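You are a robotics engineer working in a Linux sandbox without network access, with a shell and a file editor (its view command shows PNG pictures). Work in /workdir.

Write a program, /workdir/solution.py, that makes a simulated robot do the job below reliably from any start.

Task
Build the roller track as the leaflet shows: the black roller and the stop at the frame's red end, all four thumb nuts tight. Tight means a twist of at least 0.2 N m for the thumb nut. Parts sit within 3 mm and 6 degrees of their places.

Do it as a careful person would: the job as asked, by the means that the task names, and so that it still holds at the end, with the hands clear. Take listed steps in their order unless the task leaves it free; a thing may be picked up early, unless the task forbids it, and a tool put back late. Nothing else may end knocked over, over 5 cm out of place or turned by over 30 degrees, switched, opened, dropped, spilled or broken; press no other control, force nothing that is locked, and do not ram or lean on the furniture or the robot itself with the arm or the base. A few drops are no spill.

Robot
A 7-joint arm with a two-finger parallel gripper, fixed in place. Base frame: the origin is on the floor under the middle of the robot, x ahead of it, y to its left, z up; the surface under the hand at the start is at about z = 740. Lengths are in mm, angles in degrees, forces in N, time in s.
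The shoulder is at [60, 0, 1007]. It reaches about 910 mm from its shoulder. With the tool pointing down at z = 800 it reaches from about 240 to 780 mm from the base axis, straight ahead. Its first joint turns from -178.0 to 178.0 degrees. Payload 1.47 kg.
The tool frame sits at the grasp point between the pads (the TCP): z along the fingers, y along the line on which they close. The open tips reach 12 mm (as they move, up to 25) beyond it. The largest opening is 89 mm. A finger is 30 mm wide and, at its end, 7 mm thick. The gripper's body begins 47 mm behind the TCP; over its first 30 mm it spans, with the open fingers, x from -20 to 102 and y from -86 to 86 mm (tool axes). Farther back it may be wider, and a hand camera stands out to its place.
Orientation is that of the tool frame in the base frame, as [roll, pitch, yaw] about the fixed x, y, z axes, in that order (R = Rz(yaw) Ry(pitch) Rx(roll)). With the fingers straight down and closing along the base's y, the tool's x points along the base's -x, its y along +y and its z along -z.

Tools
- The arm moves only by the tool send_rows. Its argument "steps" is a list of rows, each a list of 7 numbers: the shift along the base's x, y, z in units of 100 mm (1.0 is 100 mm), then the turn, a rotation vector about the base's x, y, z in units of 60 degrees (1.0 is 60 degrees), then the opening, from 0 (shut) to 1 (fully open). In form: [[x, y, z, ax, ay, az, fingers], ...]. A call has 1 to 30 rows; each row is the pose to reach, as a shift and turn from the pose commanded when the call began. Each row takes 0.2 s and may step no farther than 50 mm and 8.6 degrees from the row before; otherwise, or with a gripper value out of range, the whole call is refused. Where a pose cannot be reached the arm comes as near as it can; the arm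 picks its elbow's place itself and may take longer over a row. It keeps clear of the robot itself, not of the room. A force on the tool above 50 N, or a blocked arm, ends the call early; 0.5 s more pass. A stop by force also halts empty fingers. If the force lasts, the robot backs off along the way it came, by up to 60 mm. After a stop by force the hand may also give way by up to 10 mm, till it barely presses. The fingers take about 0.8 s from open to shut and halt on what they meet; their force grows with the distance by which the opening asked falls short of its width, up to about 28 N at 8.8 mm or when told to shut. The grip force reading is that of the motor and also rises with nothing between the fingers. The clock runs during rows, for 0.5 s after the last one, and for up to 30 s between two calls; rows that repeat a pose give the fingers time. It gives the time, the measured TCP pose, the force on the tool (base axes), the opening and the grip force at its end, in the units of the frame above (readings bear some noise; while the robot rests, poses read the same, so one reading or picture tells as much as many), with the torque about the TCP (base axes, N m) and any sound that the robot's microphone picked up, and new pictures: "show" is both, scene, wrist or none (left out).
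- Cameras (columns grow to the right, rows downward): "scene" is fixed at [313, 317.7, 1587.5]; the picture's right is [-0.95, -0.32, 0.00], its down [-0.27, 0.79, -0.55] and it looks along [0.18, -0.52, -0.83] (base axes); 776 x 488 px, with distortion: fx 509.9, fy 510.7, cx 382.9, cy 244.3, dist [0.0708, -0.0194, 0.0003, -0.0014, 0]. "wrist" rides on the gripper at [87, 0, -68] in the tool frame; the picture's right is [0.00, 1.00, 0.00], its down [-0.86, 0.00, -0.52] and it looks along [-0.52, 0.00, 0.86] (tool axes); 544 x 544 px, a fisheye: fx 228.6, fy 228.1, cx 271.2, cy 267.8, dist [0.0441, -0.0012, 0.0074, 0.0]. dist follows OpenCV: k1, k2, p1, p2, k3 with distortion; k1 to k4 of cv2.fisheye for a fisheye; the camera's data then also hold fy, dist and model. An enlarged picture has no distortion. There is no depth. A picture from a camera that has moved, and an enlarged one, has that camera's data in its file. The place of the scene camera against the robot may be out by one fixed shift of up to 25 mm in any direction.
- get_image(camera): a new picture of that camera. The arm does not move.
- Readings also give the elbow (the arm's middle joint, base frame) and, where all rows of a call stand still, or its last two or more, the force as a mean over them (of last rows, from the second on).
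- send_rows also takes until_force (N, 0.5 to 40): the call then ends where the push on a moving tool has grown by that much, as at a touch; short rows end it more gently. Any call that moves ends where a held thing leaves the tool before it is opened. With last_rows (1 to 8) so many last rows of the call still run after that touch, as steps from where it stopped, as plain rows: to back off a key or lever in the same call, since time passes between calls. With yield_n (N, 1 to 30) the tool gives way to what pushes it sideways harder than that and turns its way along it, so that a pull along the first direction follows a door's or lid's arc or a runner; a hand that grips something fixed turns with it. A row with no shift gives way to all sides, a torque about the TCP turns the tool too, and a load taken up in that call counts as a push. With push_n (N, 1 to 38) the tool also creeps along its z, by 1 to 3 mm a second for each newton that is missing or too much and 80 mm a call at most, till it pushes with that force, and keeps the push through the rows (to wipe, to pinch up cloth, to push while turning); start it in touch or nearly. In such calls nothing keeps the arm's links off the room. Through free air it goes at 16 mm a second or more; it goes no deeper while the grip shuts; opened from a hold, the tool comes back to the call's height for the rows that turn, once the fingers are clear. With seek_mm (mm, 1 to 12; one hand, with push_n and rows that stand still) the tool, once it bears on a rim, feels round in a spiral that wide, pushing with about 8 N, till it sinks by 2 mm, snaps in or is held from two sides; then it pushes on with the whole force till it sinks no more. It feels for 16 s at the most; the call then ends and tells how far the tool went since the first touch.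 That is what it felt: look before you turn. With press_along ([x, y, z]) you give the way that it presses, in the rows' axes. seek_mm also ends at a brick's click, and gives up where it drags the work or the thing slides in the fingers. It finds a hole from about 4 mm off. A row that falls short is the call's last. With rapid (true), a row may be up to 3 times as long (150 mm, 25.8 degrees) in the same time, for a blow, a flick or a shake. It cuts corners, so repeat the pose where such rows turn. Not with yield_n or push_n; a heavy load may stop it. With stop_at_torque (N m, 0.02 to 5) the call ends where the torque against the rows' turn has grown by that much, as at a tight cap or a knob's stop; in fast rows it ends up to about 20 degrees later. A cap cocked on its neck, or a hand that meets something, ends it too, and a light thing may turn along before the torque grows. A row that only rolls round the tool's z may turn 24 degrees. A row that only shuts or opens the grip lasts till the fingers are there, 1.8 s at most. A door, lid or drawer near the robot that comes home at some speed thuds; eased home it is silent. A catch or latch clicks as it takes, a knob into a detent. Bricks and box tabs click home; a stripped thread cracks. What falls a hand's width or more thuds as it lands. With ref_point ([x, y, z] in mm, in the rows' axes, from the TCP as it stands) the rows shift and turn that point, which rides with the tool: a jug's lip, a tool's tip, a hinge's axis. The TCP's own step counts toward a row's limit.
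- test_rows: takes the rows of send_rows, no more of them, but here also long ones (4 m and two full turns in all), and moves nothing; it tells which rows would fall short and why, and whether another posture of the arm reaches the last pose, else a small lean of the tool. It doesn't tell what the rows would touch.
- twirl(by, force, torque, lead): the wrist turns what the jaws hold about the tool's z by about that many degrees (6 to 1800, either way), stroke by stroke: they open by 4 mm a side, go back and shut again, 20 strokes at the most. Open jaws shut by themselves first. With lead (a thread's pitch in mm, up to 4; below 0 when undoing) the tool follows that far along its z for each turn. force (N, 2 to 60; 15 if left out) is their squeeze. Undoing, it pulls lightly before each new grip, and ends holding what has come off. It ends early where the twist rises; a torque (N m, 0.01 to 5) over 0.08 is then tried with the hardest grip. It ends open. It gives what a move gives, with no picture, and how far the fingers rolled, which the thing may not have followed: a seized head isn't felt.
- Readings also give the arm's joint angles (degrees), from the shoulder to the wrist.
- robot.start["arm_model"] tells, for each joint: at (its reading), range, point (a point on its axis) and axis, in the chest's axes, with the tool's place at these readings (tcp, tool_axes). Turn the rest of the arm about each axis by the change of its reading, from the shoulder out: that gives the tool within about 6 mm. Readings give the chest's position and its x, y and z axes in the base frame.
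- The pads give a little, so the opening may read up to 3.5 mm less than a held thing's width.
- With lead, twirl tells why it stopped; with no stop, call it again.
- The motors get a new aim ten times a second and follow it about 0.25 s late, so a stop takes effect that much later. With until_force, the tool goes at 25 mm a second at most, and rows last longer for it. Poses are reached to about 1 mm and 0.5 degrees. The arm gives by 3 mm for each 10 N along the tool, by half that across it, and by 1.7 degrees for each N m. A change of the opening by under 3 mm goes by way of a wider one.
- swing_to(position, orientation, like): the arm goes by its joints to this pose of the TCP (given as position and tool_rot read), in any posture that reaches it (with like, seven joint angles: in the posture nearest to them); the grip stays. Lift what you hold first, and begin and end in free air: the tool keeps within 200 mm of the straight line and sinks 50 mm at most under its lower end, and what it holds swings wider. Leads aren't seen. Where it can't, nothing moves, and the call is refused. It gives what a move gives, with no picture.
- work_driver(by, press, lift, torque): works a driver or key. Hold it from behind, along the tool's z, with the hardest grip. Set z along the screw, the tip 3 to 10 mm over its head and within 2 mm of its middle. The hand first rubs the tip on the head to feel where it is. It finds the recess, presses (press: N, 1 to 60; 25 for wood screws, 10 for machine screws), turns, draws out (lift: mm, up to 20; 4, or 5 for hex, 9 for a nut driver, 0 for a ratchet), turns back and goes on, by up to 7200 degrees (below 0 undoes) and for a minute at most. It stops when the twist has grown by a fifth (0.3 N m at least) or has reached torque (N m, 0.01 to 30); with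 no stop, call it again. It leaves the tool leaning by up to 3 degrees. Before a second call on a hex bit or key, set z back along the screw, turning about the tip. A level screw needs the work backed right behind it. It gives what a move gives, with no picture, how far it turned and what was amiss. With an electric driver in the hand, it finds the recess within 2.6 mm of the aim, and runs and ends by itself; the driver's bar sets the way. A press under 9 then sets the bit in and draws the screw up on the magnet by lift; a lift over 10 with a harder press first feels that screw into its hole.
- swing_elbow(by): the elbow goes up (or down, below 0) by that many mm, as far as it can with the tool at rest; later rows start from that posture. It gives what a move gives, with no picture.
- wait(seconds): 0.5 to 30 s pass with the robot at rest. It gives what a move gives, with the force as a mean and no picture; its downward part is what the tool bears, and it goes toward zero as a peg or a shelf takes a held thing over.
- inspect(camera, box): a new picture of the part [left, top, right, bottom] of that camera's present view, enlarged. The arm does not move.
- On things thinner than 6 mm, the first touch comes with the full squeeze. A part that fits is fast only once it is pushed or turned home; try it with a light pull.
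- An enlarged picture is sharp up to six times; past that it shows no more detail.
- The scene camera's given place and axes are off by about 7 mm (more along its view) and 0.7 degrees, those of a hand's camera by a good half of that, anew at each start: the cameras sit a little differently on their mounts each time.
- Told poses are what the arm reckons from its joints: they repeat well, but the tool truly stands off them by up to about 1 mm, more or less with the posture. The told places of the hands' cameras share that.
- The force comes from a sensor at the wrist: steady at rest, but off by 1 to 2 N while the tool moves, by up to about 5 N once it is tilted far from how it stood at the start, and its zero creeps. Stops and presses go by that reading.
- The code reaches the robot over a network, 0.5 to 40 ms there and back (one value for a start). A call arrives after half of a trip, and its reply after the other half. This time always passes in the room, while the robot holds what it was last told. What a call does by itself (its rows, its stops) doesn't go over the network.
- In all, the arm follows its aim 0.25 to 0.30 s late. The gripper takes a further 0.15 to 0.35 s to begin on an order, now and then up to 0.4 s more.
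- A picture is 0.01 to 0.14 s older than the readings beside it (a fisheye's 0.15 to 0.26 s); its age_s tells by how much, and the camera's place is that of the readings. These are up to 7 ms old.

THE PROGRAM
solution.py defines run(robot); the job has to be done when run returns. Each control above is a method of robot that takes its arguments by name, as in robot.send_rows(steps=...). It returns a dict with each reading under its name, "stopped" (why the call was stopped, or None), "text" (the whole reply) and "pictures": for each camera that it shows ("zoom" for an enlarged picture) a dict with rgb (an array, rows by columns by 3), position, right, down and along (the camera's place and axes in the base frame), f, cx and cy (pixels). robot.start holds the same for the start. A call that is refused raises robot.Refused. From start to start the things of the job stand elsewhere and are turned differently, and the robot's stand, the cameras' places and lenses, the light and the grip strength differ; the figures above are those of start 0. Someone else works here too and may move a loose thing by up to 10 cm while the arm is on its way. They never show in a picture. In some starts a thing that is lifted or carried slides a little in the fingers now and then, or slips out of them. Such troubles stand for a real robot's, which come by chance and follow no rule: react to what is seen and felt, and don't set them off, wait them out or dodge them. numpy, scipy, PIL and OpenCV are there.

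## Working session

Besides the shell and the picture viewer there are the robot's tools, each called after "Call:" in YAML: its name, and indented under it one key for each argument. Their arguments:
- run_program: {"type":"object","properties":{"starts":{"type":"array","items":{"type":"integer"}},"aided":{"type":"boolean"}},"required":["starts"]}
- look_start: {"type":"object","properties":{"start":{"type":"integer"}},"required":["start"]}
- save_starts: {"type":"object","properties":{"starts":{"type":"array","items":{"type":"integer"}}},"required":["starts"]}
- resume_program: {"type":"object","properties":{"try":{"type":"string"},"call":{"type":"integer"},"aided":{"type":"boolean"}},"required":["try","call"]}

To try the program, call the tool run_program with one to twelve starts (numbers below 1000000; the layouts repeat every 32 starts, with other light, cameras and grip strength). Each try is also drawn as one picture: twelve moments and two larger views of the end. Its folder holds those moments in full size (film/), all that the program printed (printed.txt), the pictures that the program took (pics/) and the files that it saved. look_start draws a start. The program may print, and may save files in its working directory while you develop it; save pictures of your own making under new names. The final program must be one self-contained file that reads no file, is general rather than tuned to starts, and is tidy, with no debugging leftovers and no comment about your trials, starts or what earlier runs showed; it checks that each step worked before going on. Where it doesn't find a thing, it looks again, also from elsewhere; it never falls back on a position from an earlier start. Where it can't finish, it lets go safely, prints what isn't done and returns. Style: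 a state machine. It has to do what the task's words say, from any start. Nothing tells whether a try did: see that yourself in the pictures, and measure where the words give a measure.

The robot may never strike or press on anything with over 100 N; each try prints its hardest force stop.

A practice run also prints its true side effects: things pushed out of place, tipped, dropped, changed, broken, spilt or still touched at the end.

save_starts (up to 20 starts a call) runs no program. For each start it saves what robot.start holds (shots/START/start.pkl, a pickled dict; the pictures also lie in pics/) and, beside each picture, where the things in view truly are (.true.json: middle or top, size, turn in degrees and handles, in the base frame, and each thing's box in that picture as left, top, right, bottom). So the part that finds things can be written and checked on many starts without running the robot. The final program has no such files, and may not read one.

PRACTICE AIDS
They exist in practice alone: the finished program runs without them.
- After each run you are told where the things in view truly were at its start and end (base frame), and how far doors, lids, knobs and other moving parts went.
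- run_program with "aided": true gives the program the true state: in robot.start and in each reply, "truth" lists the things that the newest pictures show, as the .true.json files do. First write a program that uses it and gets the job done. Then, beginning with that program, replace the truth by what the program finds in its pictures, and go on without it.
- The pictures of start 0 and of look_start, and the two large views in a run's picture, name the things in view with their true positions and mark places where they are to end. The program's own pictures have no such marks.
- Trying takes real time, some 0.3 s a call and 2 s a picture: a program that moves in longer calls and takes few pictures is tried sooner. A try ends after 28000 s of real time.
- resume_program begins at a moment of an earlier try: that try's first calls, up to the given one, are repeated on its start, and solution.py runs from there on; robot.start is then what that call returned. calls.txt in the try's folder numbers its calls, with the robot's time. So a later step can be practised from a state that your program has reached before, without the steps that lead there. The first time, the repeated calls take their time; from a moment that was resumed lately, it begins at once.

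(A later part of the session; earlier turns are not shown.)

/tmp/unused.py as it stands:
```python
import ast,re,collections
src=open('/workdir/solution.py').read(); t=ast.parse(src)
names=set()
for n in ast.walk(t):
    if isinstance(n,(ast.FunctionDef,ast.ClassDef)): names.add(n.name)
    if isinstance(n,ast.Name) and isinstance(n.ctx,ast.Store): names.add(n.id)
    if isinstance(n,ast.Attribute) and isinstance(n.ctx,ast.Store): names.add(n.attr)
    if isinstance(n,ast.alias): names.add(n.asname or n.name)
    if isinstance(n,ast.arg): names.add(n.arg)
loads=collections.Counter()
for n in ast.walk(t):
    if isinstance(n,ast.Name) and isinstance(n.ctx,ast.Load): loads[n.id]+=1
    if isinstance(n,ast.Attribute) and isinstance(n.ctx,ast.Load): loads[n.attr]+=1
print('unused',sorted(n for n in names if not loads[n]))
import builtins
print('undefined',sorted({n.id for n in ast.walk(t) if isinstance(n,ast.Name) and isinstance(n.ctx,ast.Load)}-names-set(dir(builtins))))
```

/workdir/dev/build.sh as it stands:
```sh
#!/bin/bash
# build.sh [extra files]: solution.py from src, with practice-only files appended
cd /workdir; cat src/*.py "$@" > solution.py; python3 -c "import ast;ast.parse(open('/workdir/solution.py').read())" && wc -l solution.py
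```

```bash
cd /workdir; paste /tmp/o1.txt /tmp/o2.txt
```

```text
032_start3 11 None None	032_start3 11 (351 354 754 | -0 1) [352.0, 357.0, 754.0]
032_start3 18 None None	032_start3 18 (352 357 754 | 0 -180) [352.0, 357.0, 754.0]
032_start3 19 (353 357 754 | -0 -3) [352.0, 357.0, 754.0]	032_start3 19 (353 357 754 | -0 1) [352.0, 357.0, 754.0]
032_start3 21 None None	032_start3 21 (333 353 754 | 0 -173) [352.0, 357.0, 754.0]
032_start3 23 None None	032_start3 23 (353 355 754 | -0 -1) [352.0, 357.0, 754.0]
030_start2 8 (286 104 754 | 0 93) [285.0, 104.0, 754.0]	030_start2 8 (283 105 754 | 0 92) [285.0, 104.0, 754.0]
030_start2 9 None None	030_start2 9 None None
030_start3 8 None None	030_start3 8 (24 301 754 | -0 177) [22.0, 301.0, 754.0]
031_start4 9 (609 94 754 | 0 175) [610.0, 98.0, 754.0]	031_start4 9 (607 98 754 | -0 175) [610.0, 98.0, 754.0]
031_start4 13 (589 97 815 | 1 175) [612.0, 111.0, 754.0]	031_start4 13 (589 97 815 | 1 175) [612.0, 111.0, 754.0]
031_start4 14 None None	031_start4 14 (609 109 754 | 0 174) [612.0, 111.0, 754.0]
031_start4 15 None None	031_start4 15 (608 109 754 | 0 174) [612.0, 111.0, 754.0]
031_start4 16 (288 -267 781 | 20 161) [416.0, 15.0, 763.0]	031_start4 16 (288 -267 781 | 20 161) [416.0, 15.0, 763.0]
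025_start58 8 (357 18 789 | -12 85) [350.0, 23.0, 779.0]	025_start58 8 (357 18 789 | -12 85) [350.0, 23.0, 779.0]
025_start58 26 None None	025_start58 26 None None
024_start31 21 (561 729 811 | 4 130) [485.0, 615.0, 763.0]	024_start31 21 (561 729 811 | 4 130) [485.0, 615.0, 763.0]
026_start35 38 (270 300 809 | -18 159) [321.0, 507.0, 781.0]	026_start35 38 (270 300 809 | -18 159) [321.0, 507.0, 781.0]
```

```bash
cd /workdir; dev/build.sh; awk 'length>120' solution.py; python3 /tmp/unused.py; cp solution.py /tmp/solution_033.py; rm -rf /tmp/src_033; cp -r src /tmp/src_033; diff <(cat /tmp/src_028/*.py) solution.py
```

```text
1844 solution.py
unused ['_', '__init__']
undefined ['setback']
341c341
< def roller_shape(colour):
---
> def roller_shape(colour, diameter=28.0):
343,344c343,344
<     shape = Shape().cylinder((-64.5, 0, 0), (64.5, 0, 0), 28, colour, 2.5)
<     shape.cylinder((-65.5, 0, 0), (65.5, 0, 0), 26, colour)
---
>     shape = Shape().cylinder((-64.5, 0, 0), (64.5, 0, 0), diameter, colour, 2.5)
>     shape.cylinder((-65.5, 0, 0), (65.5, 0, 0), diameter - 2, colour)
346c346
<         shape.cylinder((65.5 * side, 0, 0), (68 * side, 0, 0), 23.5, BLACK, 1.5)
---
>         shape.cylinder((65.5 * side, 0, 0), (68 * side, 0, 0), min(23.5, diameter - 2.5), BLACK, 1.5)
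364a365
> MIRRORING_ROLLER = roller_shape(STEEL, 22)      # what shows of a steel roller whose flanks mirror the table
733a735,738
>     def guises(self):
>         """The shapes that it may show where it lies on the table."""
>         return [self.shape] + [MIRRORING_ROLLER] * (self.shape is STEEL_ROLLER)
> 
755a761
> LYING_Z = TABLE_Z + 14      # the axle of a roller on the table
915c921
<             way = [shifted(touch, shift) for shift in (0, stroke / 2, stroke, 15 * up, 30 * up)]
---
>             way = [shifted(touch, shift) for shift in (0, stroke / 2, stroke, 1.5 * stroke, 15 * up, 30 * up)]
1175,1176c1181,1182
<     def attempt(start, reaches):
<         found = fit(view, kind.shape, start, spread, known, reaches, attitude)
---
>     def attempt(shape, start, reaches=(16, 10, 6, 3, 2)):
>         found = fit(view, shape, start, spread, known, reaches, attitude)
1182d1187
<     best = attempt(guess, (16, 10, 6, 3, 2))
1183a1189
>         best = max((attempt(shape, guess) for shape in kind.guises()), key=lambda found: found.support)
1184a1191
>     best = attempt(kind.shape, guess)
1189c1196
<             best = max(best, attempt(start, (14, 10, 6, 4, 3, 2)), key=lambda found: found.support)
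---
>             best = max(best, attempt(kind.shape, start, (14, 10, 6, 4, 3, 2)), key=lambda found: found.support)
1329a1337,1340
>         def attempt(shape, start, spread, weight=1.0):
>             found = fit([part.stray, view], shape, start, spread, known, (12, 8, 5, 3, 2))
>             return -np.inf if clashes(kind, found.where, known) else weight * found.support, found.where
> 
1332,1338c1343,1351
<         shape, known, ray = part.kind.shape, self.things(part), unit(place_of(part.where) - place_of(part.stray.camera))
<         starts = [shifted(part.where, depth * ray) @ screw((0, 0, 0, 0, slant, 0))
<                   for depth, slant in product((0, -15, 15, -30, 30), (0, 12, -12))]
<         fits = [fit([part.stray, view], shape, start, ANYHOW, known, (12, 8, 5, 3, 2)) for start in starts]
<         part.where = face_up(max(fits, key=lambda found: found.support).where)
<         found = judged(part.where, [match(view, shape, part.where, known, 3)])
<         return found.share > 0.55 and not clashes(part.kind, part.where, known)
---
>         kind, known, ray = part.kind, self.things(part), unit(place_of(part.where) - place_of(part.stray.camera))
>         lying = flat_pose(*place_of(part.where) + (LYING_Z - part.where[2, 3]) / ray[2] * ray, yaw_of(part.where))
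>         fits = [attempt(shape, lying, ON_TABLE, 1.15) for shape in kind.guises()]
>         fits += [attempt(kind.shape, shifted(part.where, depth * ray) @ screw((0, 0, 0, 0, slant, 0)), ANYHOW)
>                  for depth, slant in product((0, -15, 15, -30, 30), (0, 12, -12))]
>         part.where = face_up(max(fits, key=lambda pair: pair[0])[1])
>         shapes = kind.guises() if part.where[2, 3] < LYING_Z + 6 else [kind.shape]
>         share = max(judged(part.where, [match(view, shape, part.where, known, 3)]).share for shape in shapes)
>         return share > 0.55 and not clashes(kind, part.where, known)
1410a1424
>         self.blocked = False    # the fingers found no room beside the last part
1465,1466c1479,1480
<     def holding(self):
<         return self.held is not None and -2.5 < self.arm.width - self.step.kind.width < 5
---
>     def holding(self, slack=0.0):
>         return self.held is not None and -2.5 < self.arm.width - self.step.kind.width < 5 + slack
1565,1566c1579,1581
<             if not grip and part.stray and part.kind in ROLLER_KINDS:
<                 grip = rolling_touch(part, scene.things(part), self.shunned)
---
>             wedged = not grip or self.blocked and part.where[2, 3] < LYING_Z + 6
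>             if wedged and part.stray and part.kind in ROLLER_KINDS:
>                 grip = rolling_touch(part, scene.things(part), self.shunned) or grip
1590a1606
>         """Grips the part and lifts it. One that is taken at a slant lies flat on the pads only once it is up."""
1595c1611,1612
<         if gap(arm.tool, grip.pick)[0] > 4:
---
>         self.blocked = gap(arm.tool, grip.pick)[0] > 4
>         if self.blocked:
1600c1617
<         if not self.holding():
---
>         if not self.holding(slack=18 * abs(grip.pick[:3, 1] @ grip.part.where[:3, 2])):
1602a1620,1622
>         if not self.holding():
>             arm.line(grip.pick, 5, until_force=4)
>             raise Setback("the part doesn't settle in the fingers")
1779c1799
<         """Rolls a fallen roller clear of what it lies against, with a light touch of the shut fingers."""
---
>         """Rolls a fallen roller clear of what it lies against. It goes half as far as the shut fingers on top of it."""
1780a1801
>         stroke = place_of(grip.rest) - place_of(grip.pick)
1781a1803
>         self.scene.loose.remove(grip.part)
1784,1789c1806,1812
<         self.glide(straight(arm.aim, shifted(grip.pick, 10 * grip.up), 10))
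<         arm.line(shifted(grip.pick, -6 * grip.up), 2, until_force=3)
<         arm.stroke(place_of(grip.rest) - place_of(grip.pick), 5)
<         self.glide(straight(arm.aim, drawn_in(shifted(arm.aim, 45 * grip.up)), 15))
<         self.scene.loose.remove(grip.part)
<         self.setbacks += 1
---
>         for touch in grip.pick, shifted(grip.pick, stroke / 2):
>             self.glide(straight(arm.aim, shifted(touch, 10 * grip.up), 10))
>             if not arm.line(shifted(touch, -6 * grip.up), 2, until_force=3):
>                 arm.stroke(stroke, 5)
>             self.glide(straight(arm.aim, drawn_in(shifted(arm.aim, 15 * grip.up)), 5))
>         self.rise(30)
>         self.blocked, self.setbacks = False, self.setbacks + 1
```

Call:
run_program:
  starts: [1053,1043,1024,1025,1026,1027,1028,1029,1030,1031,1036,1049]

```text
start 1053: the program ran to its end; ended at 881 s after 516 calls; force stops 0; side effects: none; picture: runs/033_start1053/film.png
truly, at the start (base frame, mm): track frame middle [627.0, 256.0, 773.0], turned -51.0 degrees; steel roller middle [287.0, 380.0, 763.0], turned 41.0 degrees; steel roller middle [327.0, 415.0, 763.0], turned 41.0 degrees; steel roller middle [407.0, 484.0, 763.0], turned 41.0 degrees; steel roller middle [447.0, 519.0, 763.0], turned 41.0 degrees; steel roller middle [487.0, 554.0, 763.0], turned 41.0 degrees; steel roller middle [527.0, 589.0, 763.0], turned 41.0 degrees; brake roller middle [367.0, 450.0, 763.0], turned 41.0 degrees; end stop middle [916.0, -55.0, 774.0], turned -24.0 degrees; guide rail middle [745.0, 26.0, 750.0], turned 49.0 degrees; guide rail middle [809.0, -21.0, 750.0], turned 46.0 degrees; thumb nut middle [403.0, 228.0, 755.0], turned 143.0 degrees; thumb nut middle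 [500.0, 87.0, 755.0], turned 63.0 degrees; thumb nut middle [433.0, 77.0, 755.0], turned -174.0 degrees; thumb nut middle [527.0, 46.0, 755.0], turned 49.0 degrees
truly, at the end (base frame, mm): track frame middle [627.0, 256.0, 773.0], turned -51.0 degrees; steel roller middle [557.0, 345.0, 781.0], turned -51.0 degrees; steel roller middle [584.0, 311.0, 781.0], turned -51.0 degrees; steel roller middle [529.0, 380.0, 781.0], turned -51.0 degrees; steel roller middle [612.0, 276.0, 781.0], turned -51.0 degrees; steel roller middle [639.0, 242.0, 781.0], turned -51.0 degrees; steel roller middle [666.0, 207.0, 781.0], turned -51.0 degrees; brake roller middle [694.0, 173.0, 781.0], turned -52.0 degrees; end stop middle [722.0, 139.0, 797.0], turned -51.0 degrees; guide rail middle [698.0, 315.0, 800.0], turned -51.0 degrees; guide rail middle [553.0, 201.0, 800.0], turned 129.0 degrees; thumb nut middle [631.0, 404.0, 809.0], turned 115.0 degrees; thumb nut middle [619.0, 113.0, 809.0], turned 61.0 degrees; thumb nut middle [769.0, 233.0, 809.0], turned 167.0 degrees; thumb nut middle [482.0, 284.0, 809.0], turned 50.0 degrees; roller rack middle [406.0, 484.0, 755.0], turned 41.0 degrees
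Setback at far rail: stopped in row 4: the held thing left the tool; the commanded pose is now the measured one.
Setback at far rail: the fingers didn't close on the part.

start 1043: the program ran to its end; ended at 903 s after 550 calls; force stops 0; side effects: none; picture: runs/033_start1043/film.png
truly, at the start (base frame, mm): track frame middle [647.0, 155.0, 773.0], turned -46.0 degrees; steel roller middle [258.0, 216.0, 763.0], turned 43.0 degrees; steel roller middle [296.0, 252.0, 763.0], turned 43.0 degrees; steel roller middle [374.0, 325.0, 763.0], turned 43.0 degrees; steel roller middle [413.0, 361.0, 763.0], turned 43.0 degrees; steel roller middle [452.0, 397.0, 763.0], turned 43.0 degrees; steel roller middle [490.0, 433.0, 763.0], turned 43.0 degrees; brake roller middle [335.0, 289.0, 763.0], turned 43.0 degrees; end stop middle [897.0, -123.0, 774.0], turned -35.0 degrees; guide rail middle [752.0, -65.0, 750.0], turned 45.0 degrees; guide rail middle [807.0, -93.0, 750.0], turned 45.0 degrees; thumb nut middle [483.0, -34.0, 755.0], turned 123.0 degrees; thumb nut middle [426.0, 118.0, 755.0], turned -80.0 degrees; thumb nut middle [503.0, 46.0, 755.0], turned -127.0 degrees; thumb nut middle [536.0, -63.0, 755.0], turned 160.0 degrees
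truly, at the end (base frame, mm): track frame middle [646.0, 155.0, 773.0], turned -46.0 degrees; steel roller middle [538.0, 269.0, 781.0], turned -46.0 degrees; steel roller middle [568.0, 237.0, 781.0], turned -46.0 degrees; steel roller middle [599.0, 206.0, 781.0], turned -46.0 degrees; steel roller middle [629.0, 174.0, 781.0], turned -46.0 degrees; steel roller middle [661.0, 142.0, 781.0], turned -46.0 degrees; steel roller middle [691.0, 110.0, 781.0], turned -46.0 degrees; brake roller middle [721.0, 78.0, 781.0], turned -46.0 degrees; end stop middle [752.0, 47.0, 797.0], turned -46.0 degrees; guide rail middle [712.0, 221.0, 800.0], turned -46.0 degrees; guide rail middle [578.0, 94.0, 800.0], turned 134.0 degrees; thumb nut middle [637.0, 303.0, 809.0], turned 129.0 degrees; thumb nut middle [790.0, 145.0, 809.0], turned -109.0 degrees; thumb nut middle [651.0, 11.0, 809.0], turned -159.0 degrees; thumb nut middle [499.0, 170.0, 809.0], turned 151.0 degrees; roller rack middle [373.0, 324.0, 755.0], turned 43.0 degrees

start 1024: the program ran to its end; ended at 801 s after 460 calls; force stops 0; side effects: none; picture: runs/033_start1024/film.png
truly, at the start (base frame, mm): track frame middle [464.0, -261.0, 773.0], turned -93.0 degrees; steel roller middle [351.0, 51.0, 763.0], turned -1.0 degrees; steel roller middle [404.0, 50.0, 763.0], turned -1.0 degrees; steel roller middle [510.0, 48.0, 763.0], turned -1.0 degrees; steel roller middle [563.0, 47.0, 763.0], turned -1.0 degrees; steel roller middle [616.0, 46.0, 763.0], turned -1.0 degrees; steel roller middle [669.0, 45.0, 763.0], turned -1.0 degrees; brake roller middle [457.0, 49.0, 763.0], turned -1.0 degrees; end stop middle [508.0, -692.0, 774.0], turned -105.0 degrees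; guide rail middle [446.0, -519.0, 750.0], turned -4.0 degrees; guide rail middle [455.0, -586.0, 750.0], turned 0.0 degrees; thumb nut middle [299.0, -108.0, 755.0], turned 50.0 degrees; thumb nut middle [312.0, -289.0, 755.0], turned -1.0 degrees; thumb nut middle [288.0, -230.0, 755.0], turned 151.0 degrees; thumb nut middle [312.0, -420.0, 755.0], turned -88.0 degrees; roller rack middle [509.0, 48.0, 755.0], turned -1.0 degrees
truly, at the end (base frame, mm): track frame middle [464.0, -261.0, 773.0], turned -93.0 degrees; steel roller middle [472.0, -103.0, 781.0], turned -93.0 degrees; steel roller middle [470.0, -147.0, 781.0], turned -93.0 degrees; steel roller middle [468.0, -191.0, 781.0], turned -93.0 degrees; steel roller middle [466.0, -235.0, 781.0], turned -93.0 degrees; steel roller middle [463.0, -279.0, 781.0], turned -93.0 degrees; steel roller middle [461.0, -323.0, 781.0], turned -93.0 degrees; brake roller middle [459.0, -368.0, 781.0], turned -93.0 degrees; end stop middle [455.0, -412.0, 797.0], turned -93.0 degrees; guide rail middle [556.0, -263.0, 800.0], turned -93.0 degrees; guide rail middle [373.0, -254.0, 800.0], turned 87.0 degrees; thumb nut middle [554.0, -373.0, 809.0], turned 7.0 degrees; thumb nut middle [362.0, -362.0, 809.0], turned -46.0 degrees; thumb nut middle [566.0, -153.0, 809.0], turned 143.0 degrees; thumb nut middle [374.0, -143.0, 809.0], turned -7.0 degrees; roller rack middle [509.0, 48.0, 755.0], turned -1.0 degrees

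start 1025: the program ran to its end; ended at 795 s after 459 calls; force stops 0; side effects: none; picture: runs/033_start1025/film.png
truly, at the start (base frame, mm): track frame middle [494.0, -252.0, 773.0], turned -92.0 degrees; steel roller middle [284.0, 38.0, 763.0], turned 7.0 degrees; steel roller middle [337.0, 45.0, 763.0], turned 7.0 degrees; steel roller middle [442.0, 57.0, 763.0], turned 7.0 degrees; steel roller middle [495.0, 63.0, 763.0], turned 7.0 degrees; steel roller middle [547.0, 69.0, 763.0], turned 7.0 degrees; steel roller middle [600.0, 76.0, 763.0], turned 7.0 degrees; brake roller middle [390.0, 51.0, 763.0], turned 7.0 degrees; end stop middle [550.0, -670.0, 774.0], turned -109.0 degrees; guide rail middle [383.0, -507.0, 750.0], turned -4.0 degrees; guide rail middle [385.0, -580.0, 750.0], turned 2.0 degrees; thumb nut middle [296.0, -173.0, 755.0], turned 20.0 degrees; thumb nut middle [242.0, -109.0, 755.0], turned -50.0 degrees; thumb nut middle [260.0, -341.0, 755.0], turned 112.0 degrees; thumb nut middle [249.0, -422.0, 755.0], turned -59.0 degrees; roller rack middle [441.0, 57.0, 755.0], turned 7.0 degrees
truly, at the end (base frame, mm): track frame middle [494.0, -252.0, 773.0], turned -92.0 degrees; steel roller middle [498.0, -95.0, 781.0], turned -92.0 degrees; steel roller middle [497.0, -139.0, 781.0], turned -92.0 degrees; steel roller middle [496.0, -182.0, 781.0], turned -92.0 degrees; steel roller middle [495.0, -227.0, 781.0], turned -92.0 degrees; steel roller middle [494.0, -270.0, 781.0], turned -92.0 degrees; steel roller middle [492.0, -315.0, 781.0], turned -92.0 degrees; brake roller middle [490.0, -359.0, 781.0], turned -91.0 degrees; end stop middle [490.0, -403.0, 797.0], turned -91.0 degrees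; guide rail middle [585.0, -252.0, 800.0], turned -92.0 degrees; guide rail middle [402.0, -247.0, 800.0], turned 88.0 degrees; thumb nut middle [593.0, -142.0, 809.0], turned 6.0 degrees; thumb nut middle [587.0, -362.0, 809.0], turned -82.0 degrees; thumb nut middle [395.0, -356.0, 809.0], turned 93.0 degrees; thumb nut middle [401.0, -136.0, 809.0], turned -43.0 degrees; roller rack middle [442.0, 57.0, 755.0], turned 7.0 degrees

start 1026: the program ran to its end; ended at 841 s after 473 calls; force stops 0; side effects: none; picture: runs/033_start1026/film.png
truly, at the start (base frame, mm): track frame middle [498.0, -229.0, 773.0], turned -100.0 degrees; steel roller middle [310.0, 105.0, 763.0], turned 3.0 degrees; steel roller middle [362.0, 108.0, 763.0], turned 3.0 degrees; steel roller middle [468.0, 114.0, 763.0], turned 3.0 degrees; steel roller middle [521.0, 117.0, 763.0], turned 3.0 degrees; steel roller middle [574.0, 120.0, 763.0], turned 3.0 degrees; steel roller middle [627.0, 123.0, 763.0], turned 3.0 degrees; brake roller middle [415.0, 111.0, 763.0], turned 3.0 degrees; end stop middle [556.0, -633.0, 774.0], turned -79.0 degrees; guide rail middle [497.0, -470.0, 750.0], turned 3.0 degrees; guide rail middle [455.0, -536.0, 750.0], turned 0.0 degrees; thumb nut middle [306.0, -184.0, 755.0], turned -146.0 degrees; thumb nut middle [311.0, -366.0, 755.0], turned -48.0 degrees; thumb nut middle [293.0, -294.0, 755.0], turned -165.0 degrees; thumb nut middle [281.0, -433.0, 755.0], turned -87.0 degrees
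truly, at the end (base frame, mm): track frame middle [498.0, -229.0, 773.0], turned -100.0 degrees; steel roller middle [518.0, -117.0, 781.0], turned -100.0 degrees; steel roller middle [511.0, -161.0, 781.0], turned -100.0 degrees; steel roller middle [526.0, -74.0, 781.0], turned -100.0 degrees; steel roller middle [503.0, -204.0, 781.0], turned -100.0 degrees; steel roller middle [495.0, -248.0, 781.0], turned -100.0 degrees; steel roller middle [488.0, -291.0, 781.0], turned -100.0 degrees; brake roller middle [480.0, -335.0, 781.0], turned -100.0 degrees; end stop middle [472.0, -378.0, 797.0], turned -100.0 degrees; guide rail middle [589.0, -243.0, 800.0], turned -100.0 degrees; guide rail middle [409.0, -211.0, 800.0], turned 80.0 degrees; thumb nut middle [574.0, -351.0, 809.0], turned -177.0 degrees; thumb nut middle [385.0, -318.0, 809.0], turned -61.0 degrees; thumb nut middle [612.0, -135.0, 809.0], turned -152.0 degrees; thumb nut middle [423.0, -101.0, 809.0], turned -63.0 degrees; roller rack middle [468.0, 114.0, 755.0], turned 3.0 degrees
Setback at steel roller in slot 3: the part is not to be seen in the fingers.

start 1027: the program ran to its end; ended at 891 s after 512 calls; force stops 0; side effects: none; picture: runs/033_start1027/film.png
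truly, at the start (base frame, mm): track frame middle [384.0, 507.0, 773.0], turned -179.0 degrees; steel roller middle [23.0, 325.0, 763.0], turned 87.0 degrees; steel roller middle [26.0, 378.0, 763.0], turned 87.0 degrees; steel roller middle [31.0, 484.0, 763.0], turned 87.0 degrees; steel roller middle [34.0, 537.0, 763.0], turned 87.0 degrees; steel roller middle [36.0, 590.0, 763.0], turned 87.0 degrees; steel roller middle [39.0, 643.0, 763.0], turned 87.0 degrees; brake roller middle [28.0, 431.0, 763.0], turned 87.0 degrees; end stop middle [761.0, 528.0, 774.0], turned 7.0 degrees; guide rail middle [605.0, 428.0, 750.0], turned 88.0 degrees; guide rail middle [687.0, 487.0, 750.0], turned 90.0 degrees; thumb nut middle [314.0, 306.0, 755.0], turned -173.0 degrees; thumb nut middle [405.0, 329.0, 755.0], turned -36.0 degrees; thumb nut middle [506.0, 354.0, 755.0], turned -174.0 degrees; thumb nut middle [458.0, 338.0, 755.0], turned -91.0 degrees; roller rack middle [31.0, 483.0, 755.0], turned 87.0 degrees
truly, at the end (base frame, mm): track frame middle [384.0, 507.0, 773.0], turned -179.0 degrees; steel roller middle [542.0, 511.0, 781.0], turned 1.0 degrees; steel roller middle [498.0, 510.0, 781.0], turned 1.0 degrees; steel roller middle [454.0, 509.0, 781.0], turned 1.0 degrees; steel roller middle [410.0, 508.0, 781.0], turned 1.0 degrees; steel roller middle [366.0, 507.0, 781.0], turned 1.0 degrees; steel roller middle [322.0, 506.0, 781.0], turned 1.0 degrees; brake roller middle [277.0, 505.0, 781.0], turned 1.0 degrees; end stop middle [234.0, 506.0, 797.0], turned 1.0 degrees; guide rail middle [385.0, 600.0, 800.0], turned 1.0 degrees; guide rail middle [390.0, 416.0, 800.0], turned -179.0 degrees; thumb nut middle [275.0, 601.0, 809.0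], turned -176.0 degrees; thumb nut middle [495.0, 606.0, 809.0], turned -48.0 degrees; thumb nut middle [499.0, 414.0, 809.0], turned 149.0 degrees; thumb nut middle [279.0, 409.0, 809.0], turned -100.0 degrees; stop holder middle [774.0, 529.0, 753.0], turned 7.0 degrees
Setback at near rail: the part is not to be seen in the fingers.

start 1028: the program ran to its end; ended at 805 s after 459 calls; force stops 0; side effects: none; picture: runs/033_start1028/film.png
truly, at the start (base frame, mm): track frame middle [542.0, -302.0, 773.0], turned -91.0 degrees; steel roller middle [363.0, 20.0, 763.0], turned -5.0 degrees; steel roller middle [416.0, 15.0, 763.0], turned -5.0 degrees; steel roller middle [521.0, 5.0, 763.0], turned -5.0 degrees; steel roller middle [574.0, 0.0, 763.0], turned -5.0 degrees; steel roller middle [627.0, -5.0, 763.0], turned -5.0 degrees; steel roller middle [680.0, -10.0, 763.0], turned -5.0 degrees; brake roller middle [469.0, 10.0, 763.0], turned -5.0 degrees; end stop middle [482.0, -729.0, 774.0], turned -62.0 degrees; guide rail middle [456.0, -565.0, 750.0], turned 3.0 degrees; guide rail middle [455.0, -635.0, 750.0], turned 1.0 degrees; thumb nut middle [352.0, -200.0, 755.0], turned 146.0 degrees; thumb nut middle [312.0, -280.0, 755.0], turned -20.0 degrees; thumb nut middle [382.0, -336.0, 755.0], turned 102.0 degrees; thumb nut middle [366.0, -454.0, 755.0], turned 63.0 degrees
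truly, at the end (base frame, mm): track frame middle [542.0, -302.0, 773.0], turned -91.0 degrees; steel roller middle [545.0, -145.0, 781.0], turned -91.0 degrees; steel roller middle [544.0, -190.0, 781.0], turned -91.0 degrees; steel roller middle [544.0, -234.0, 781.0], turned -91.0 degrees; steel roller middle [542.0, -277.0, 781.0], turned -91.0 degrees; steel roller middle [542.0, -321.0, 781.0], turned -91.0 degrees; steel roller middle [541.0, -365.0, 781.0], turned -91.0 degrees; brake roller middle [540.0, -410.0, 781.0], turned -91.0 degrees; end stop middle [540.0, -454.0, 797.0], turned -91.0 degrees; guide rail middle [635.0, -302.0, 800.0], turned -91.0 degrees; guide rail middle [450.0, -299.0, 800.0], turned 89.0 degrees; thumb nut middle [636.0, -411.0, 809.0], turned 120.0 degrees; thumb nut middle [640.0, -191.0, 809.0], turned -20.0 degrees; thumb nut middle [444.0, -408.0, 809.0], turned 72.0 degrees; thumb nut middle [448.0, -188.0, 809.0], turned 55.0 degrees; roller rack middle [521.0, 5.0, 755.0], turned -5.0 degrees

start 1029: the program ran to its end; ended at 806 s after 463 calls; force stops 0; side effects: none; picture: runs/033_start1029/film.png
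truly, at the start (base frame, mm): track frame middle [502.0, -228.0, 773.0], turned -90.0 degrees; steel roller middle [320.0, 134.0, 763.0], turned -2.0 degrees; steel roller middle [373.0, 132.0, 763.0], turned -2.0 degrees; steel roller middle [479.0, 128.0, 763.0], turned -2.0 degrees; steel roller middle [532.0, 126.0, 763.0], turned -2.0 degrees; steel roller middle [585.0, 123.0, 763.0], turned -2.0 degrees; steel roller middle [638.0, 121.0, 763.0], turned -2.0 degrees; brake roller middle [426.0, 130.0, 763.0], turned -2.0 degrees; end stop middle [468.0, -596.0, 774.0], turned -96.0 degrees; guide rail middle [480.0, -464.0, 750.0], turned 1.0 degrees; guide rail middle [433.0, -527.0, 750.0], turned 1.0 degrees; thumb nut middle [291.0, -148.0, 755.0], turned -110.0 degrees; thumb nut middle [303.0, -225.0, 755.0], turned -89.0 degrees; thumb nut middle [317.0, -293.0, 755.0], turned 77.0 degrees; thumb nut middle [353.0, -385.0, 755.0], turned -78.0 degrees; roller track leaflet middle [810.0, -283.0, 873.0], turned -94.0 degrees
truly, at the end (base frame, mm): track frame middle [502.0, -228.0, 773.0], turned -90.0 degrees; steel roller middle [502.0, -114.0, 781.0], turned -90.0 degrees; steel roller middle [503.0, -158.0, 781.0], turned -90.0 degrees; steel roller middle [503.0, -70.0, 781.0], turned -90.0 degrees; steel roller middle [503.0, -202.0, 781.0], turned -90.0 degrees; steel roller middle [502.0, -246.0, 781.0], turned -90.0 degrees; steel roller middle [503.0, -291.0, 781.0], turned -90.0 degrees; brake roller middle [502.0, -335.0, 781.0], turned -90.0 degrees; end stop middle [503.0, -379.0, 797.0], turned -90.0 degrees; guide rail middle [594.0, -226.0, 800.0], turned -90.0 degrees; guide rail middle [411.0, -225.0, 800.0], turned 90.0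 degrees; thumb nut middle [598.0, -335.0, 809.0], turned -139.0 degrees; thumb nut middle [598.0, -115.0, 809.0], turned -93.0 degrees; thumb nut middle [406.0, -335.0, 809.0], turned 50.0 degrees; thumb nut middle [406.0, -115.0, 809.0], turned 32.0 degrees; roller rack middle [478.0, 128.0, 755.0], turned -2.0 degrees

start 1030: the program ran to its end; ended at 1432 s after 537 calls; force stops 0; side effects: none; picture: runs/033_start1030/film.png
truly, at the start (base frame, mm): track frame middle [593.0, 279.0, 773.0], turned -42.0 degrees; steel roller middle [245.0, 378.0, 763.0], turned 45.0 degrees; steel roller middle [282.0, 416.0, 763.0], turned 45.0 degrees; steel roller middle [357.0, 491.0, 763.0], turned 45.0 degrees; steel roller middle [394.0, 529.0, 763.0], turned 45.0 degrees; steel roller middle [432.0, 566.0, 763.0], turned 45.0 degrees; steel roller middle [469.0, 604.0, 763.0], turned 45.0 degrees; brake roller middle [320.0, 453.0, 763.0], turned 45.0 degrees; end stop middle [920.0, 65.0, 774.0], turned -58.0 degrees; guide rail middle [731.0, 67.0, 750.0], turned -134.0 degrees; guide rail middle [785.0, 31.0, 750.0], turned 45.0 degrees; thumb nut middle [431.0, 211.0, 755.0], turned -7.0 degrees; thumb nut middle [421.0, 134.0, 755.0], turned 150.0 degrees; thumb nut middle [542.0, 61.0, 755.0], turned 51.0 degrees; thumb nut middle [476.0, 80.0, 755.0], turned -83.0 degrees; roller rack middle [357.0, 490.0, 755.0], turned 45.0 degrees
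truly, at the end (base frame, mm): track frame middle [593.0, 279.0, 773.0], turned -42.0 degrees; steel roller middle [509.0, 356.0, 781.0], turned -42.0 degrees; steel roller middle [542.0, 326.0, 781.0], turned -42.0 degrees; steel roller middle [476.0, 385.0, 781.0], turned -42.0 degrees; steel roller middle [574.0, 297.0, 781.0], turned -42.0 degrees; steel roller middle [607.0, 267.0, 781.0], turned -42.0 degrees; steel roller middle [639.0, 237.0, 781.0], turned -42.0 degrees; brake roller middle [673.0, 208.0, 781.0], turned -42.0 degrees; end stop middle [705.0, 178.0, 797.0], turned -42.0 degrees; guide rail middle [653.0, 348.0, 800.0], turned -43.0 degrees; guide rail middle [529.0, 213.0, 800.0], turned 138.0 degrees; thumb nut middle [574.0, 426.0, 809.0], turned -36.0 degrees; thumb nut middle [737.0, 278.0, 809.0], turned 118.0 degrees; thumb nut middle [607.0, 136.0, 809.0], turned 33.0 degrees; thumb nut middle [538.0, 155.0, 755.0], turned -118.0 degrees
Setback at thumb nut on the far rail at the plain end: the fingers didn't close on the part.
Setback at thumb nut on the near rail at the plain end: no part is in sight that the hand can take.
Setback at thumb nut on the near rail at the plain end: no such part was found within reach.
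Setback at thumb nut on the near rail at the plain end: no such part was found within reach.
Setback at thumb nut on the near rail at the plain end: no such part was found within reach.

start 1031: the program ran to its end; ended at 822 s after 475 calls; force stops 0; side effects: none; picture: runs/033_start1031/film.png
truly, at the start (base frame, mm): track frame middle [513.0, -172.0, 773.0], turned 78.0 degrees; steel roller middle [301.0, 202.0, 763.0], turned -14.0 degrees; steel roller middle [352.0, 189.0, 763.0], turned -14.0 degrees; steel roller middle [455.0, 165.0, 763.0], turned -14.0 degrees; steel roller middle [507.0, 152.0, 763.0], turned -14.0 degrees; steel roller middle [558.0, 140.0, 763.0], turned -14.0 degrees; steel roller middle [610.0, 127.0, 763.0], turned -14.0 degrees; brake roller middle [404.0, 177.0, 763.0], turned -14.0 degrees; end stop middle [490.0, -591.0, 774.0], turned -86.0 degrees; guide rail middle [434.0, -429.0, 750.0], turned 0.0 degrees; guide rail middle [477.0, -488.0, 750.0], turned -1.0 degrees; thumb nut middle [292.0, -49.0, 755.0], turned 43.0 degrees; thumb nut middle [289.0, -115.0, 755.0], turned 87.0 degrees; thumb nut middle [317.0, -166.0, 755.0], turned -31.0 degrees; thumb nut middle [329.0, -232.0, 755.0], turned -20.0 degrees; roller rack middle [455.0, 165.0, 755.0], turned -14.0 degrees
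truly, at the end (base frame, mm): track frame middle [513.0, -172.0, 773.0], turned 78.0 degrees; steel roller middle [490.0, -283.0, 781.0], turned -102.0 degrees; steel roller middle [499.0, -240.0, 781.0], turned -102.0 degrees; steel roller middle [481.0, -326.0, 781.0], turned -102.0 degrees; steel roller middle [508.0, -197.0, 781.0], turned -102.0 degrees; steel roller middle [517.0, -154.0, 781.0], turned -102.0 degrees; steel roller middle [526.0, -111.0, 781.0], turned -102.0 degrees; brake roller middle [535.0, -67.0, 781.0], turned -102.0 degrees; end stop middle [545.0, -24.0, 797.0], turned -102.0 degrees; guide rail middle [603.0, -194.0, 800.0], turned -102.0 degrees; guide rail middle [423.0, -157.0, 800.0], turned 78.0 degrees; thumb nut middle [628.0, -87.0, 809.0], turned 11.0 degrees; thumb nut middle [584.0, -302.0, 809.0], turned 53.0 degrees; thumb nut middle [441.0, -48.0, 809.0], turned -55.0 degrees; thumb nut middle [396.0, -263.0, 809.0], turned -55.0 degrees
Setback at black roller in slot 7: stopped in row 7: the held thing left the tool; the commanded pose is now the measured one.

start 1036: the program ran to its end; ended at 791 s after 463 calls; force stops 0; side effects: none; picture: runs/033_start1036/film.png
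truly, at the start (base frame, mm): track frame middle [499.0, -185.0, 773.0], turned -89.0 degrees; steel roller middle [324.0, 191.0, 763.0], turned -6.0 degrees; steel roller middle [377.0, 185.0, 763.0], turned -6.0 degrees; steel roller middle [482.0, 173.0, 763.0], turned -6.0 degrees; steel roller middle [535.0, 168.0, 763.0], turned -6.0 degrees; steel roller middle [587.0, 162.0, 763.0], turned -6.0 degrees; steel roller middle [640.0, 156.0, 763.0], turned -6.0 degrees; brake roller middle [429.0, 179.0, 763.0], turned -6.0 degrees; end stop middle [637.0, -563.0, 774.0], turned -85.0 degrees; guide rail middle [458.0, -421.0, 750.0], turned -2.0 degrees; guide rail middle [452.0, -492.0, 750.0], turned 0.0 degrees; thumb nut middle [307.0, -64.0, 755.0], turned -60.0 degrees; thumb nut middle [306.0, -121.0, 755.0], turned 68.0 degrees; thumb nut middle [343.0, -225.0, 755.0], turned 123.0 degrees; thumb nut middle [258.0, -346.0, 755.0], turned 98.0 degrees; roller rack middle [481.0, 173.0, 755.0], turned -6.0 degrees
truly, at the end (base frame, mm): track frame middle [499.0, -186.0, 773.0], turned -89.0 degrees; steel roller middle [498.0, -72.0, 781.0], turned -89.0 degrees; steel roller middle [499.0, -116.0, 781.0], turned -89.0 degrees; steel roller middle [497.0, -28.0, 781.0], turned -89.0 degrees; steel roller middle [498.0, -160.0, 781.0], turned -89.0 degrees; steel roller middle [499.0, -205.0, 781.0], turned -89.0 degrees; steel roller middle [500.0, -248.0, 781.0], turned -89.0 degrees; brake roller middle [500.0, -293.0, 781.0], turned -89.0 degrees; end stop middle [501.0, -337.0, 797.0], turned -89.0 degrees; guide rail middle [591.0, -182.0, 800.0], turned -90.0 degrees; guide rail middle [407.0, -184.0, 800.0], turned 91.0 degrees; thumb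 nut middle [596.0, -291.0, 809.0], turned -104.0 degrees; thumb nut middle [593.0, -71.0, 809.0], turned 49.0 degrees; thumb nut middle [404.0, -294.0, 809.0], turned 89.0 degrees; thumb nut middle [401.0, -74.0, 809.0], turned 115.0 degrees; roller rack middle [481.0, 174.0, 755.0], turned -6.0 degrees

start 1049: the program ran to its end; ended at 823 s after 456 calls; force stops 0; side effects: none; picture: runs/033_start1049/film.png
truly, at the start (base frame, mm): track frame middle [577.0, 253.0, 773.0], turned -47.0 degrees; steel roller middle [213.0, 305.0, 763.0], turned 49.0 degrees; steel roller middle [248.0, 345.0, 763.0], turned 49.0 degrees; steel roller middle [318.0, 425.0, 763.0], turned 49.0 degrees; steel roller middle [353.0, 465.0, 763.0], turned 49.0 degrees; steel roller middle [388.0, 504.0, 763.0], turned 49.0 degrees; steel roller middle [423.0, 544.0, 763.0], turned 49.0 degrees; brake roller middle [283.0, 385.0, 763.0], turned 49.0 degrees; end stop middle [779.0, -102.0, 774.0], turned -39.0 degrees; guide rail middle [715.0, 51.0, 750.0], turned 41.0 degrees; guide rail middle [736.0, -22.0, 750.0], turned 45.0 degrees; thumb nut middle [387.0, 187.0, 755.0], turned -112.0 degrees; thumb nut middle [316.0, 201.0, 755.0], turned 37.0 degrees; thumb nut middle [421.0, 99.0, 755.0], turned 168.0 degrees; thumb nut middle [512.0, 40.0, 755.0], turned -110.0 degrees; stop holder middle [779.0, -102.0, 753.0], turned -39.0 degrees
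truly, at the end (base frame, mm): track frame middle [576.0, 253.0, 773.0], turned -47.0 degrees; steel roller middle [498.0, 336.0, 781.0], turned -47.0 degrees; steel roller middle [529.0, 304.0, 781.0], turned -47.0 degrees; steel roller middle [469.0, 368.0, 781.0], turned -47.0 degrees; steel roller middle [560.0, 272.0, 781.0], turned -47.0 degrees; steel roller middle [590.0, 240.0, 781.0], turned -46.0 degrees; steel roller middle [619.0, 207.0, 781.0], turned -47.0 degrees; brake roller middle [650.0, 176.0, 781.0], turned -47.0 degrees; end stop middle [681.0, 143.0, 797.0], turned -47.0 degrees; guide rail middle [642.0, 318.0, 800.0], turned -47.0 degrees; guide rail middle [508.0, 193.0, 800.0], turned 133.0 degrees; thumb nut middle [580.0, 109.0, 809.0], turned -156.0 degrees; thumb nut middle [569.0, 401.0, 809.0], turned 166.0 degrees; thumb nut middle [429.0, 269.0, 809.0], turned -102.0 degrees; roller rack middle [317.0, 424.0, 755.0], turned 49.0 degrees; roller track leaflet middle [755.0, 450.0, 873.0], turned -39.0 degrees
```

```bash
cd /workdir; cat runs/033_start1030/printed.txt; cat runs/033_start1049/printed.txt; grep -n get_image runs/033_start1030/calls.txt | tail -60 | cut -c1-60 | paste - - - -; cat /tmp/t8.py; cat /tmp/t6.py | head -30
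```

```text
Setback at thumb nut on the far rail at the plain end: the fingers didn't close on the part.
Setback at thumb nut on the near rail at the plain end: no part is in sight that the hand can take.
Setback at thumb nut on the near rail at the plain end: no such part was found within reach.
Setback at thumb nut on the near rail at the plain end: no such part was found within reach.
Setback at thumb nut on the near rail at the plain end: no such part was found within reach.
286:286 455.8 s get_image	288:288 470.8 s get_image	290:290 487.7 s get_image	292:292 503.0 s get_image
294:294 519.9 s get_image	296:296 537.7 s get_image	302:302 546.6 s get_image	308:308 553.4 s get_image
310:310 554.8 s get_image	366:366 670.4 s get_image	372:372 679.1 s get_image	378:378 686.0 s get_image
380:380 687.4 s get_image	438:438 800.9 s get_image	440:440 815.6 s get_image	442:442 830.7 s get_image
444:444 844.4 s get_image	446:446 859.7 s get_image	448:448 872.8 s get_image	450:450 888.2 s get_image
452:452 900.9 s get_image	454:454 911.1 s get_image	456:456 923.3 s get_image	458:458 934.6 s get_image
460:460 946.7 s get_image	462:462 953.6 s get_image	464:464 965.9 s get_image	466:466 980.7 s get_image
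468:468 998.0 s get_image	471:471 1019.9 s get_image	473:473 1035.5 s get_image	477:477 1053.5 s get_image
479:479 1069.2 s get_image	481:481 1083.9 s get_image	483:483 1099.0 s get_image	485:485 1112.9 s get_image
487:487 1123.9 s get_image	489:489 1135.4 s get_image	491:491 1141.9 s get_image	493:493 1154.5 s get_image
495:495 1164.2 s get_image	497:497 1173.1 s get_image	499:499 1188.0 s get_image	502:502 1210.2 s get_image
504:504 1226.2 s get_image	508:508 1243.9 s get_image	510:510 1257.8 s get_image	512:512 1270.8 s get_image
514:514 1283.7 s get_image	516:516 1295.7 s get_image	518:518 1311.0 s get_image	520:520 1319.8 s get_image
522:522 1329.7 s get_image	524:524 1342.5 s get_image	526:526 1354.7 s get_image	528:528 1362.2 s get_image
530:530 1378.6 s get_image	532:532 1393.8 s get_image	535:535 1415.2 s get_image	537:537 1432.4 s get_image
exec(open('/tmp/t6.py').read().split("if __name__")[0])
def strip(r,t0,t1,cols=5,scale=0.72):
    times=[float(l.split()[1]) for l in open(f'/workdir/runs/{r}/calls.txt') if 'get_image' in l]
    V=raw(r,999); ims=[]
    for k,(v,t) in enumerate(zip(V,times)):
        if t0<=t<=t1:
            im=cv2.resize(v.picture['rgb'],None,fx=scale,fy=scale,interpolation=cv2.INTER_AREA); cv2.putText(im,'%d t%.0f'%(k,t),(2,14),0,.5,(255,255,0)); ims.append(im)
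    tile(ims,cols); print(len(V),len(times),len(ims))
if __name__=='__main__' and len(sys.argv)>3: strip(sys.argv[1],float(sys.argv[2]),float(sys.argv[3]))
exec(open('/workdir/dev/use.py').read())
def raw(d,n):
    """Views of an untraced run; the tool pose follows from the camera's."""
    fs=[f for f in sorted(glob.glob(f'/workdir/runs/{d}/pics/*_wrist.png'),key=lambda f:int(os.path.basename(f).split('_')[0]))]
    p0=json.load(open(fs[0][:-3]+'json')); V=[]; tc=vec(105,145,115)
    cam=lambda p: pose(p['position'],Rotation.from_matrix(np.column_stack([p['right'],p['down'],p['along']])).as_matrix())
    rel=pose((87,0,-68),Rotation.from_matrix(np.column_stack([(0,1,0),(-.857,0,-.515),(-.515,0,.857)])).as_matrix())
    for f in fs[1:n+1]:
        p=json.load(open(f[:-3]+'json')); p['rgb']=np.array(Image.open(f).convert('RGB'))
        c=table_colour(p['rgb']); tc=tc if c is None else c
        v=View(p,tc,np.zeros(6),cam(p)@inverse(rel),89); v.file=f; V.append(v)
    return V
if __name__=='__main__' and len(sys.argv)>1:
    V=raw('027_start1011',13)
    tile([v.picture['rgb'] for v in V[:12]],4)
    for a in (0,6):
        f=search(V[a],FRAME_MARKS,vec(600,150,740),450,ALL_YAWS); print([(six(w),s) for w,s in f[:2]])
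        fr=f[0][0]; views=V[a+1:a+6]
        g=candidates(views[0],FRAME_MARKS,place_of(fr),130,1,EITHER_WAY)
        for w in g: print(six(w),[round(redness(v,w),1) for v in views])
        for w in g:
            m,fo=calibrate(views,w); print(m,six(fo.where),fo.share,fo.support,[round(redness(v,fo.where),1) for v in views])
            for v in views: v.set_mount(np.zeros(6))
```

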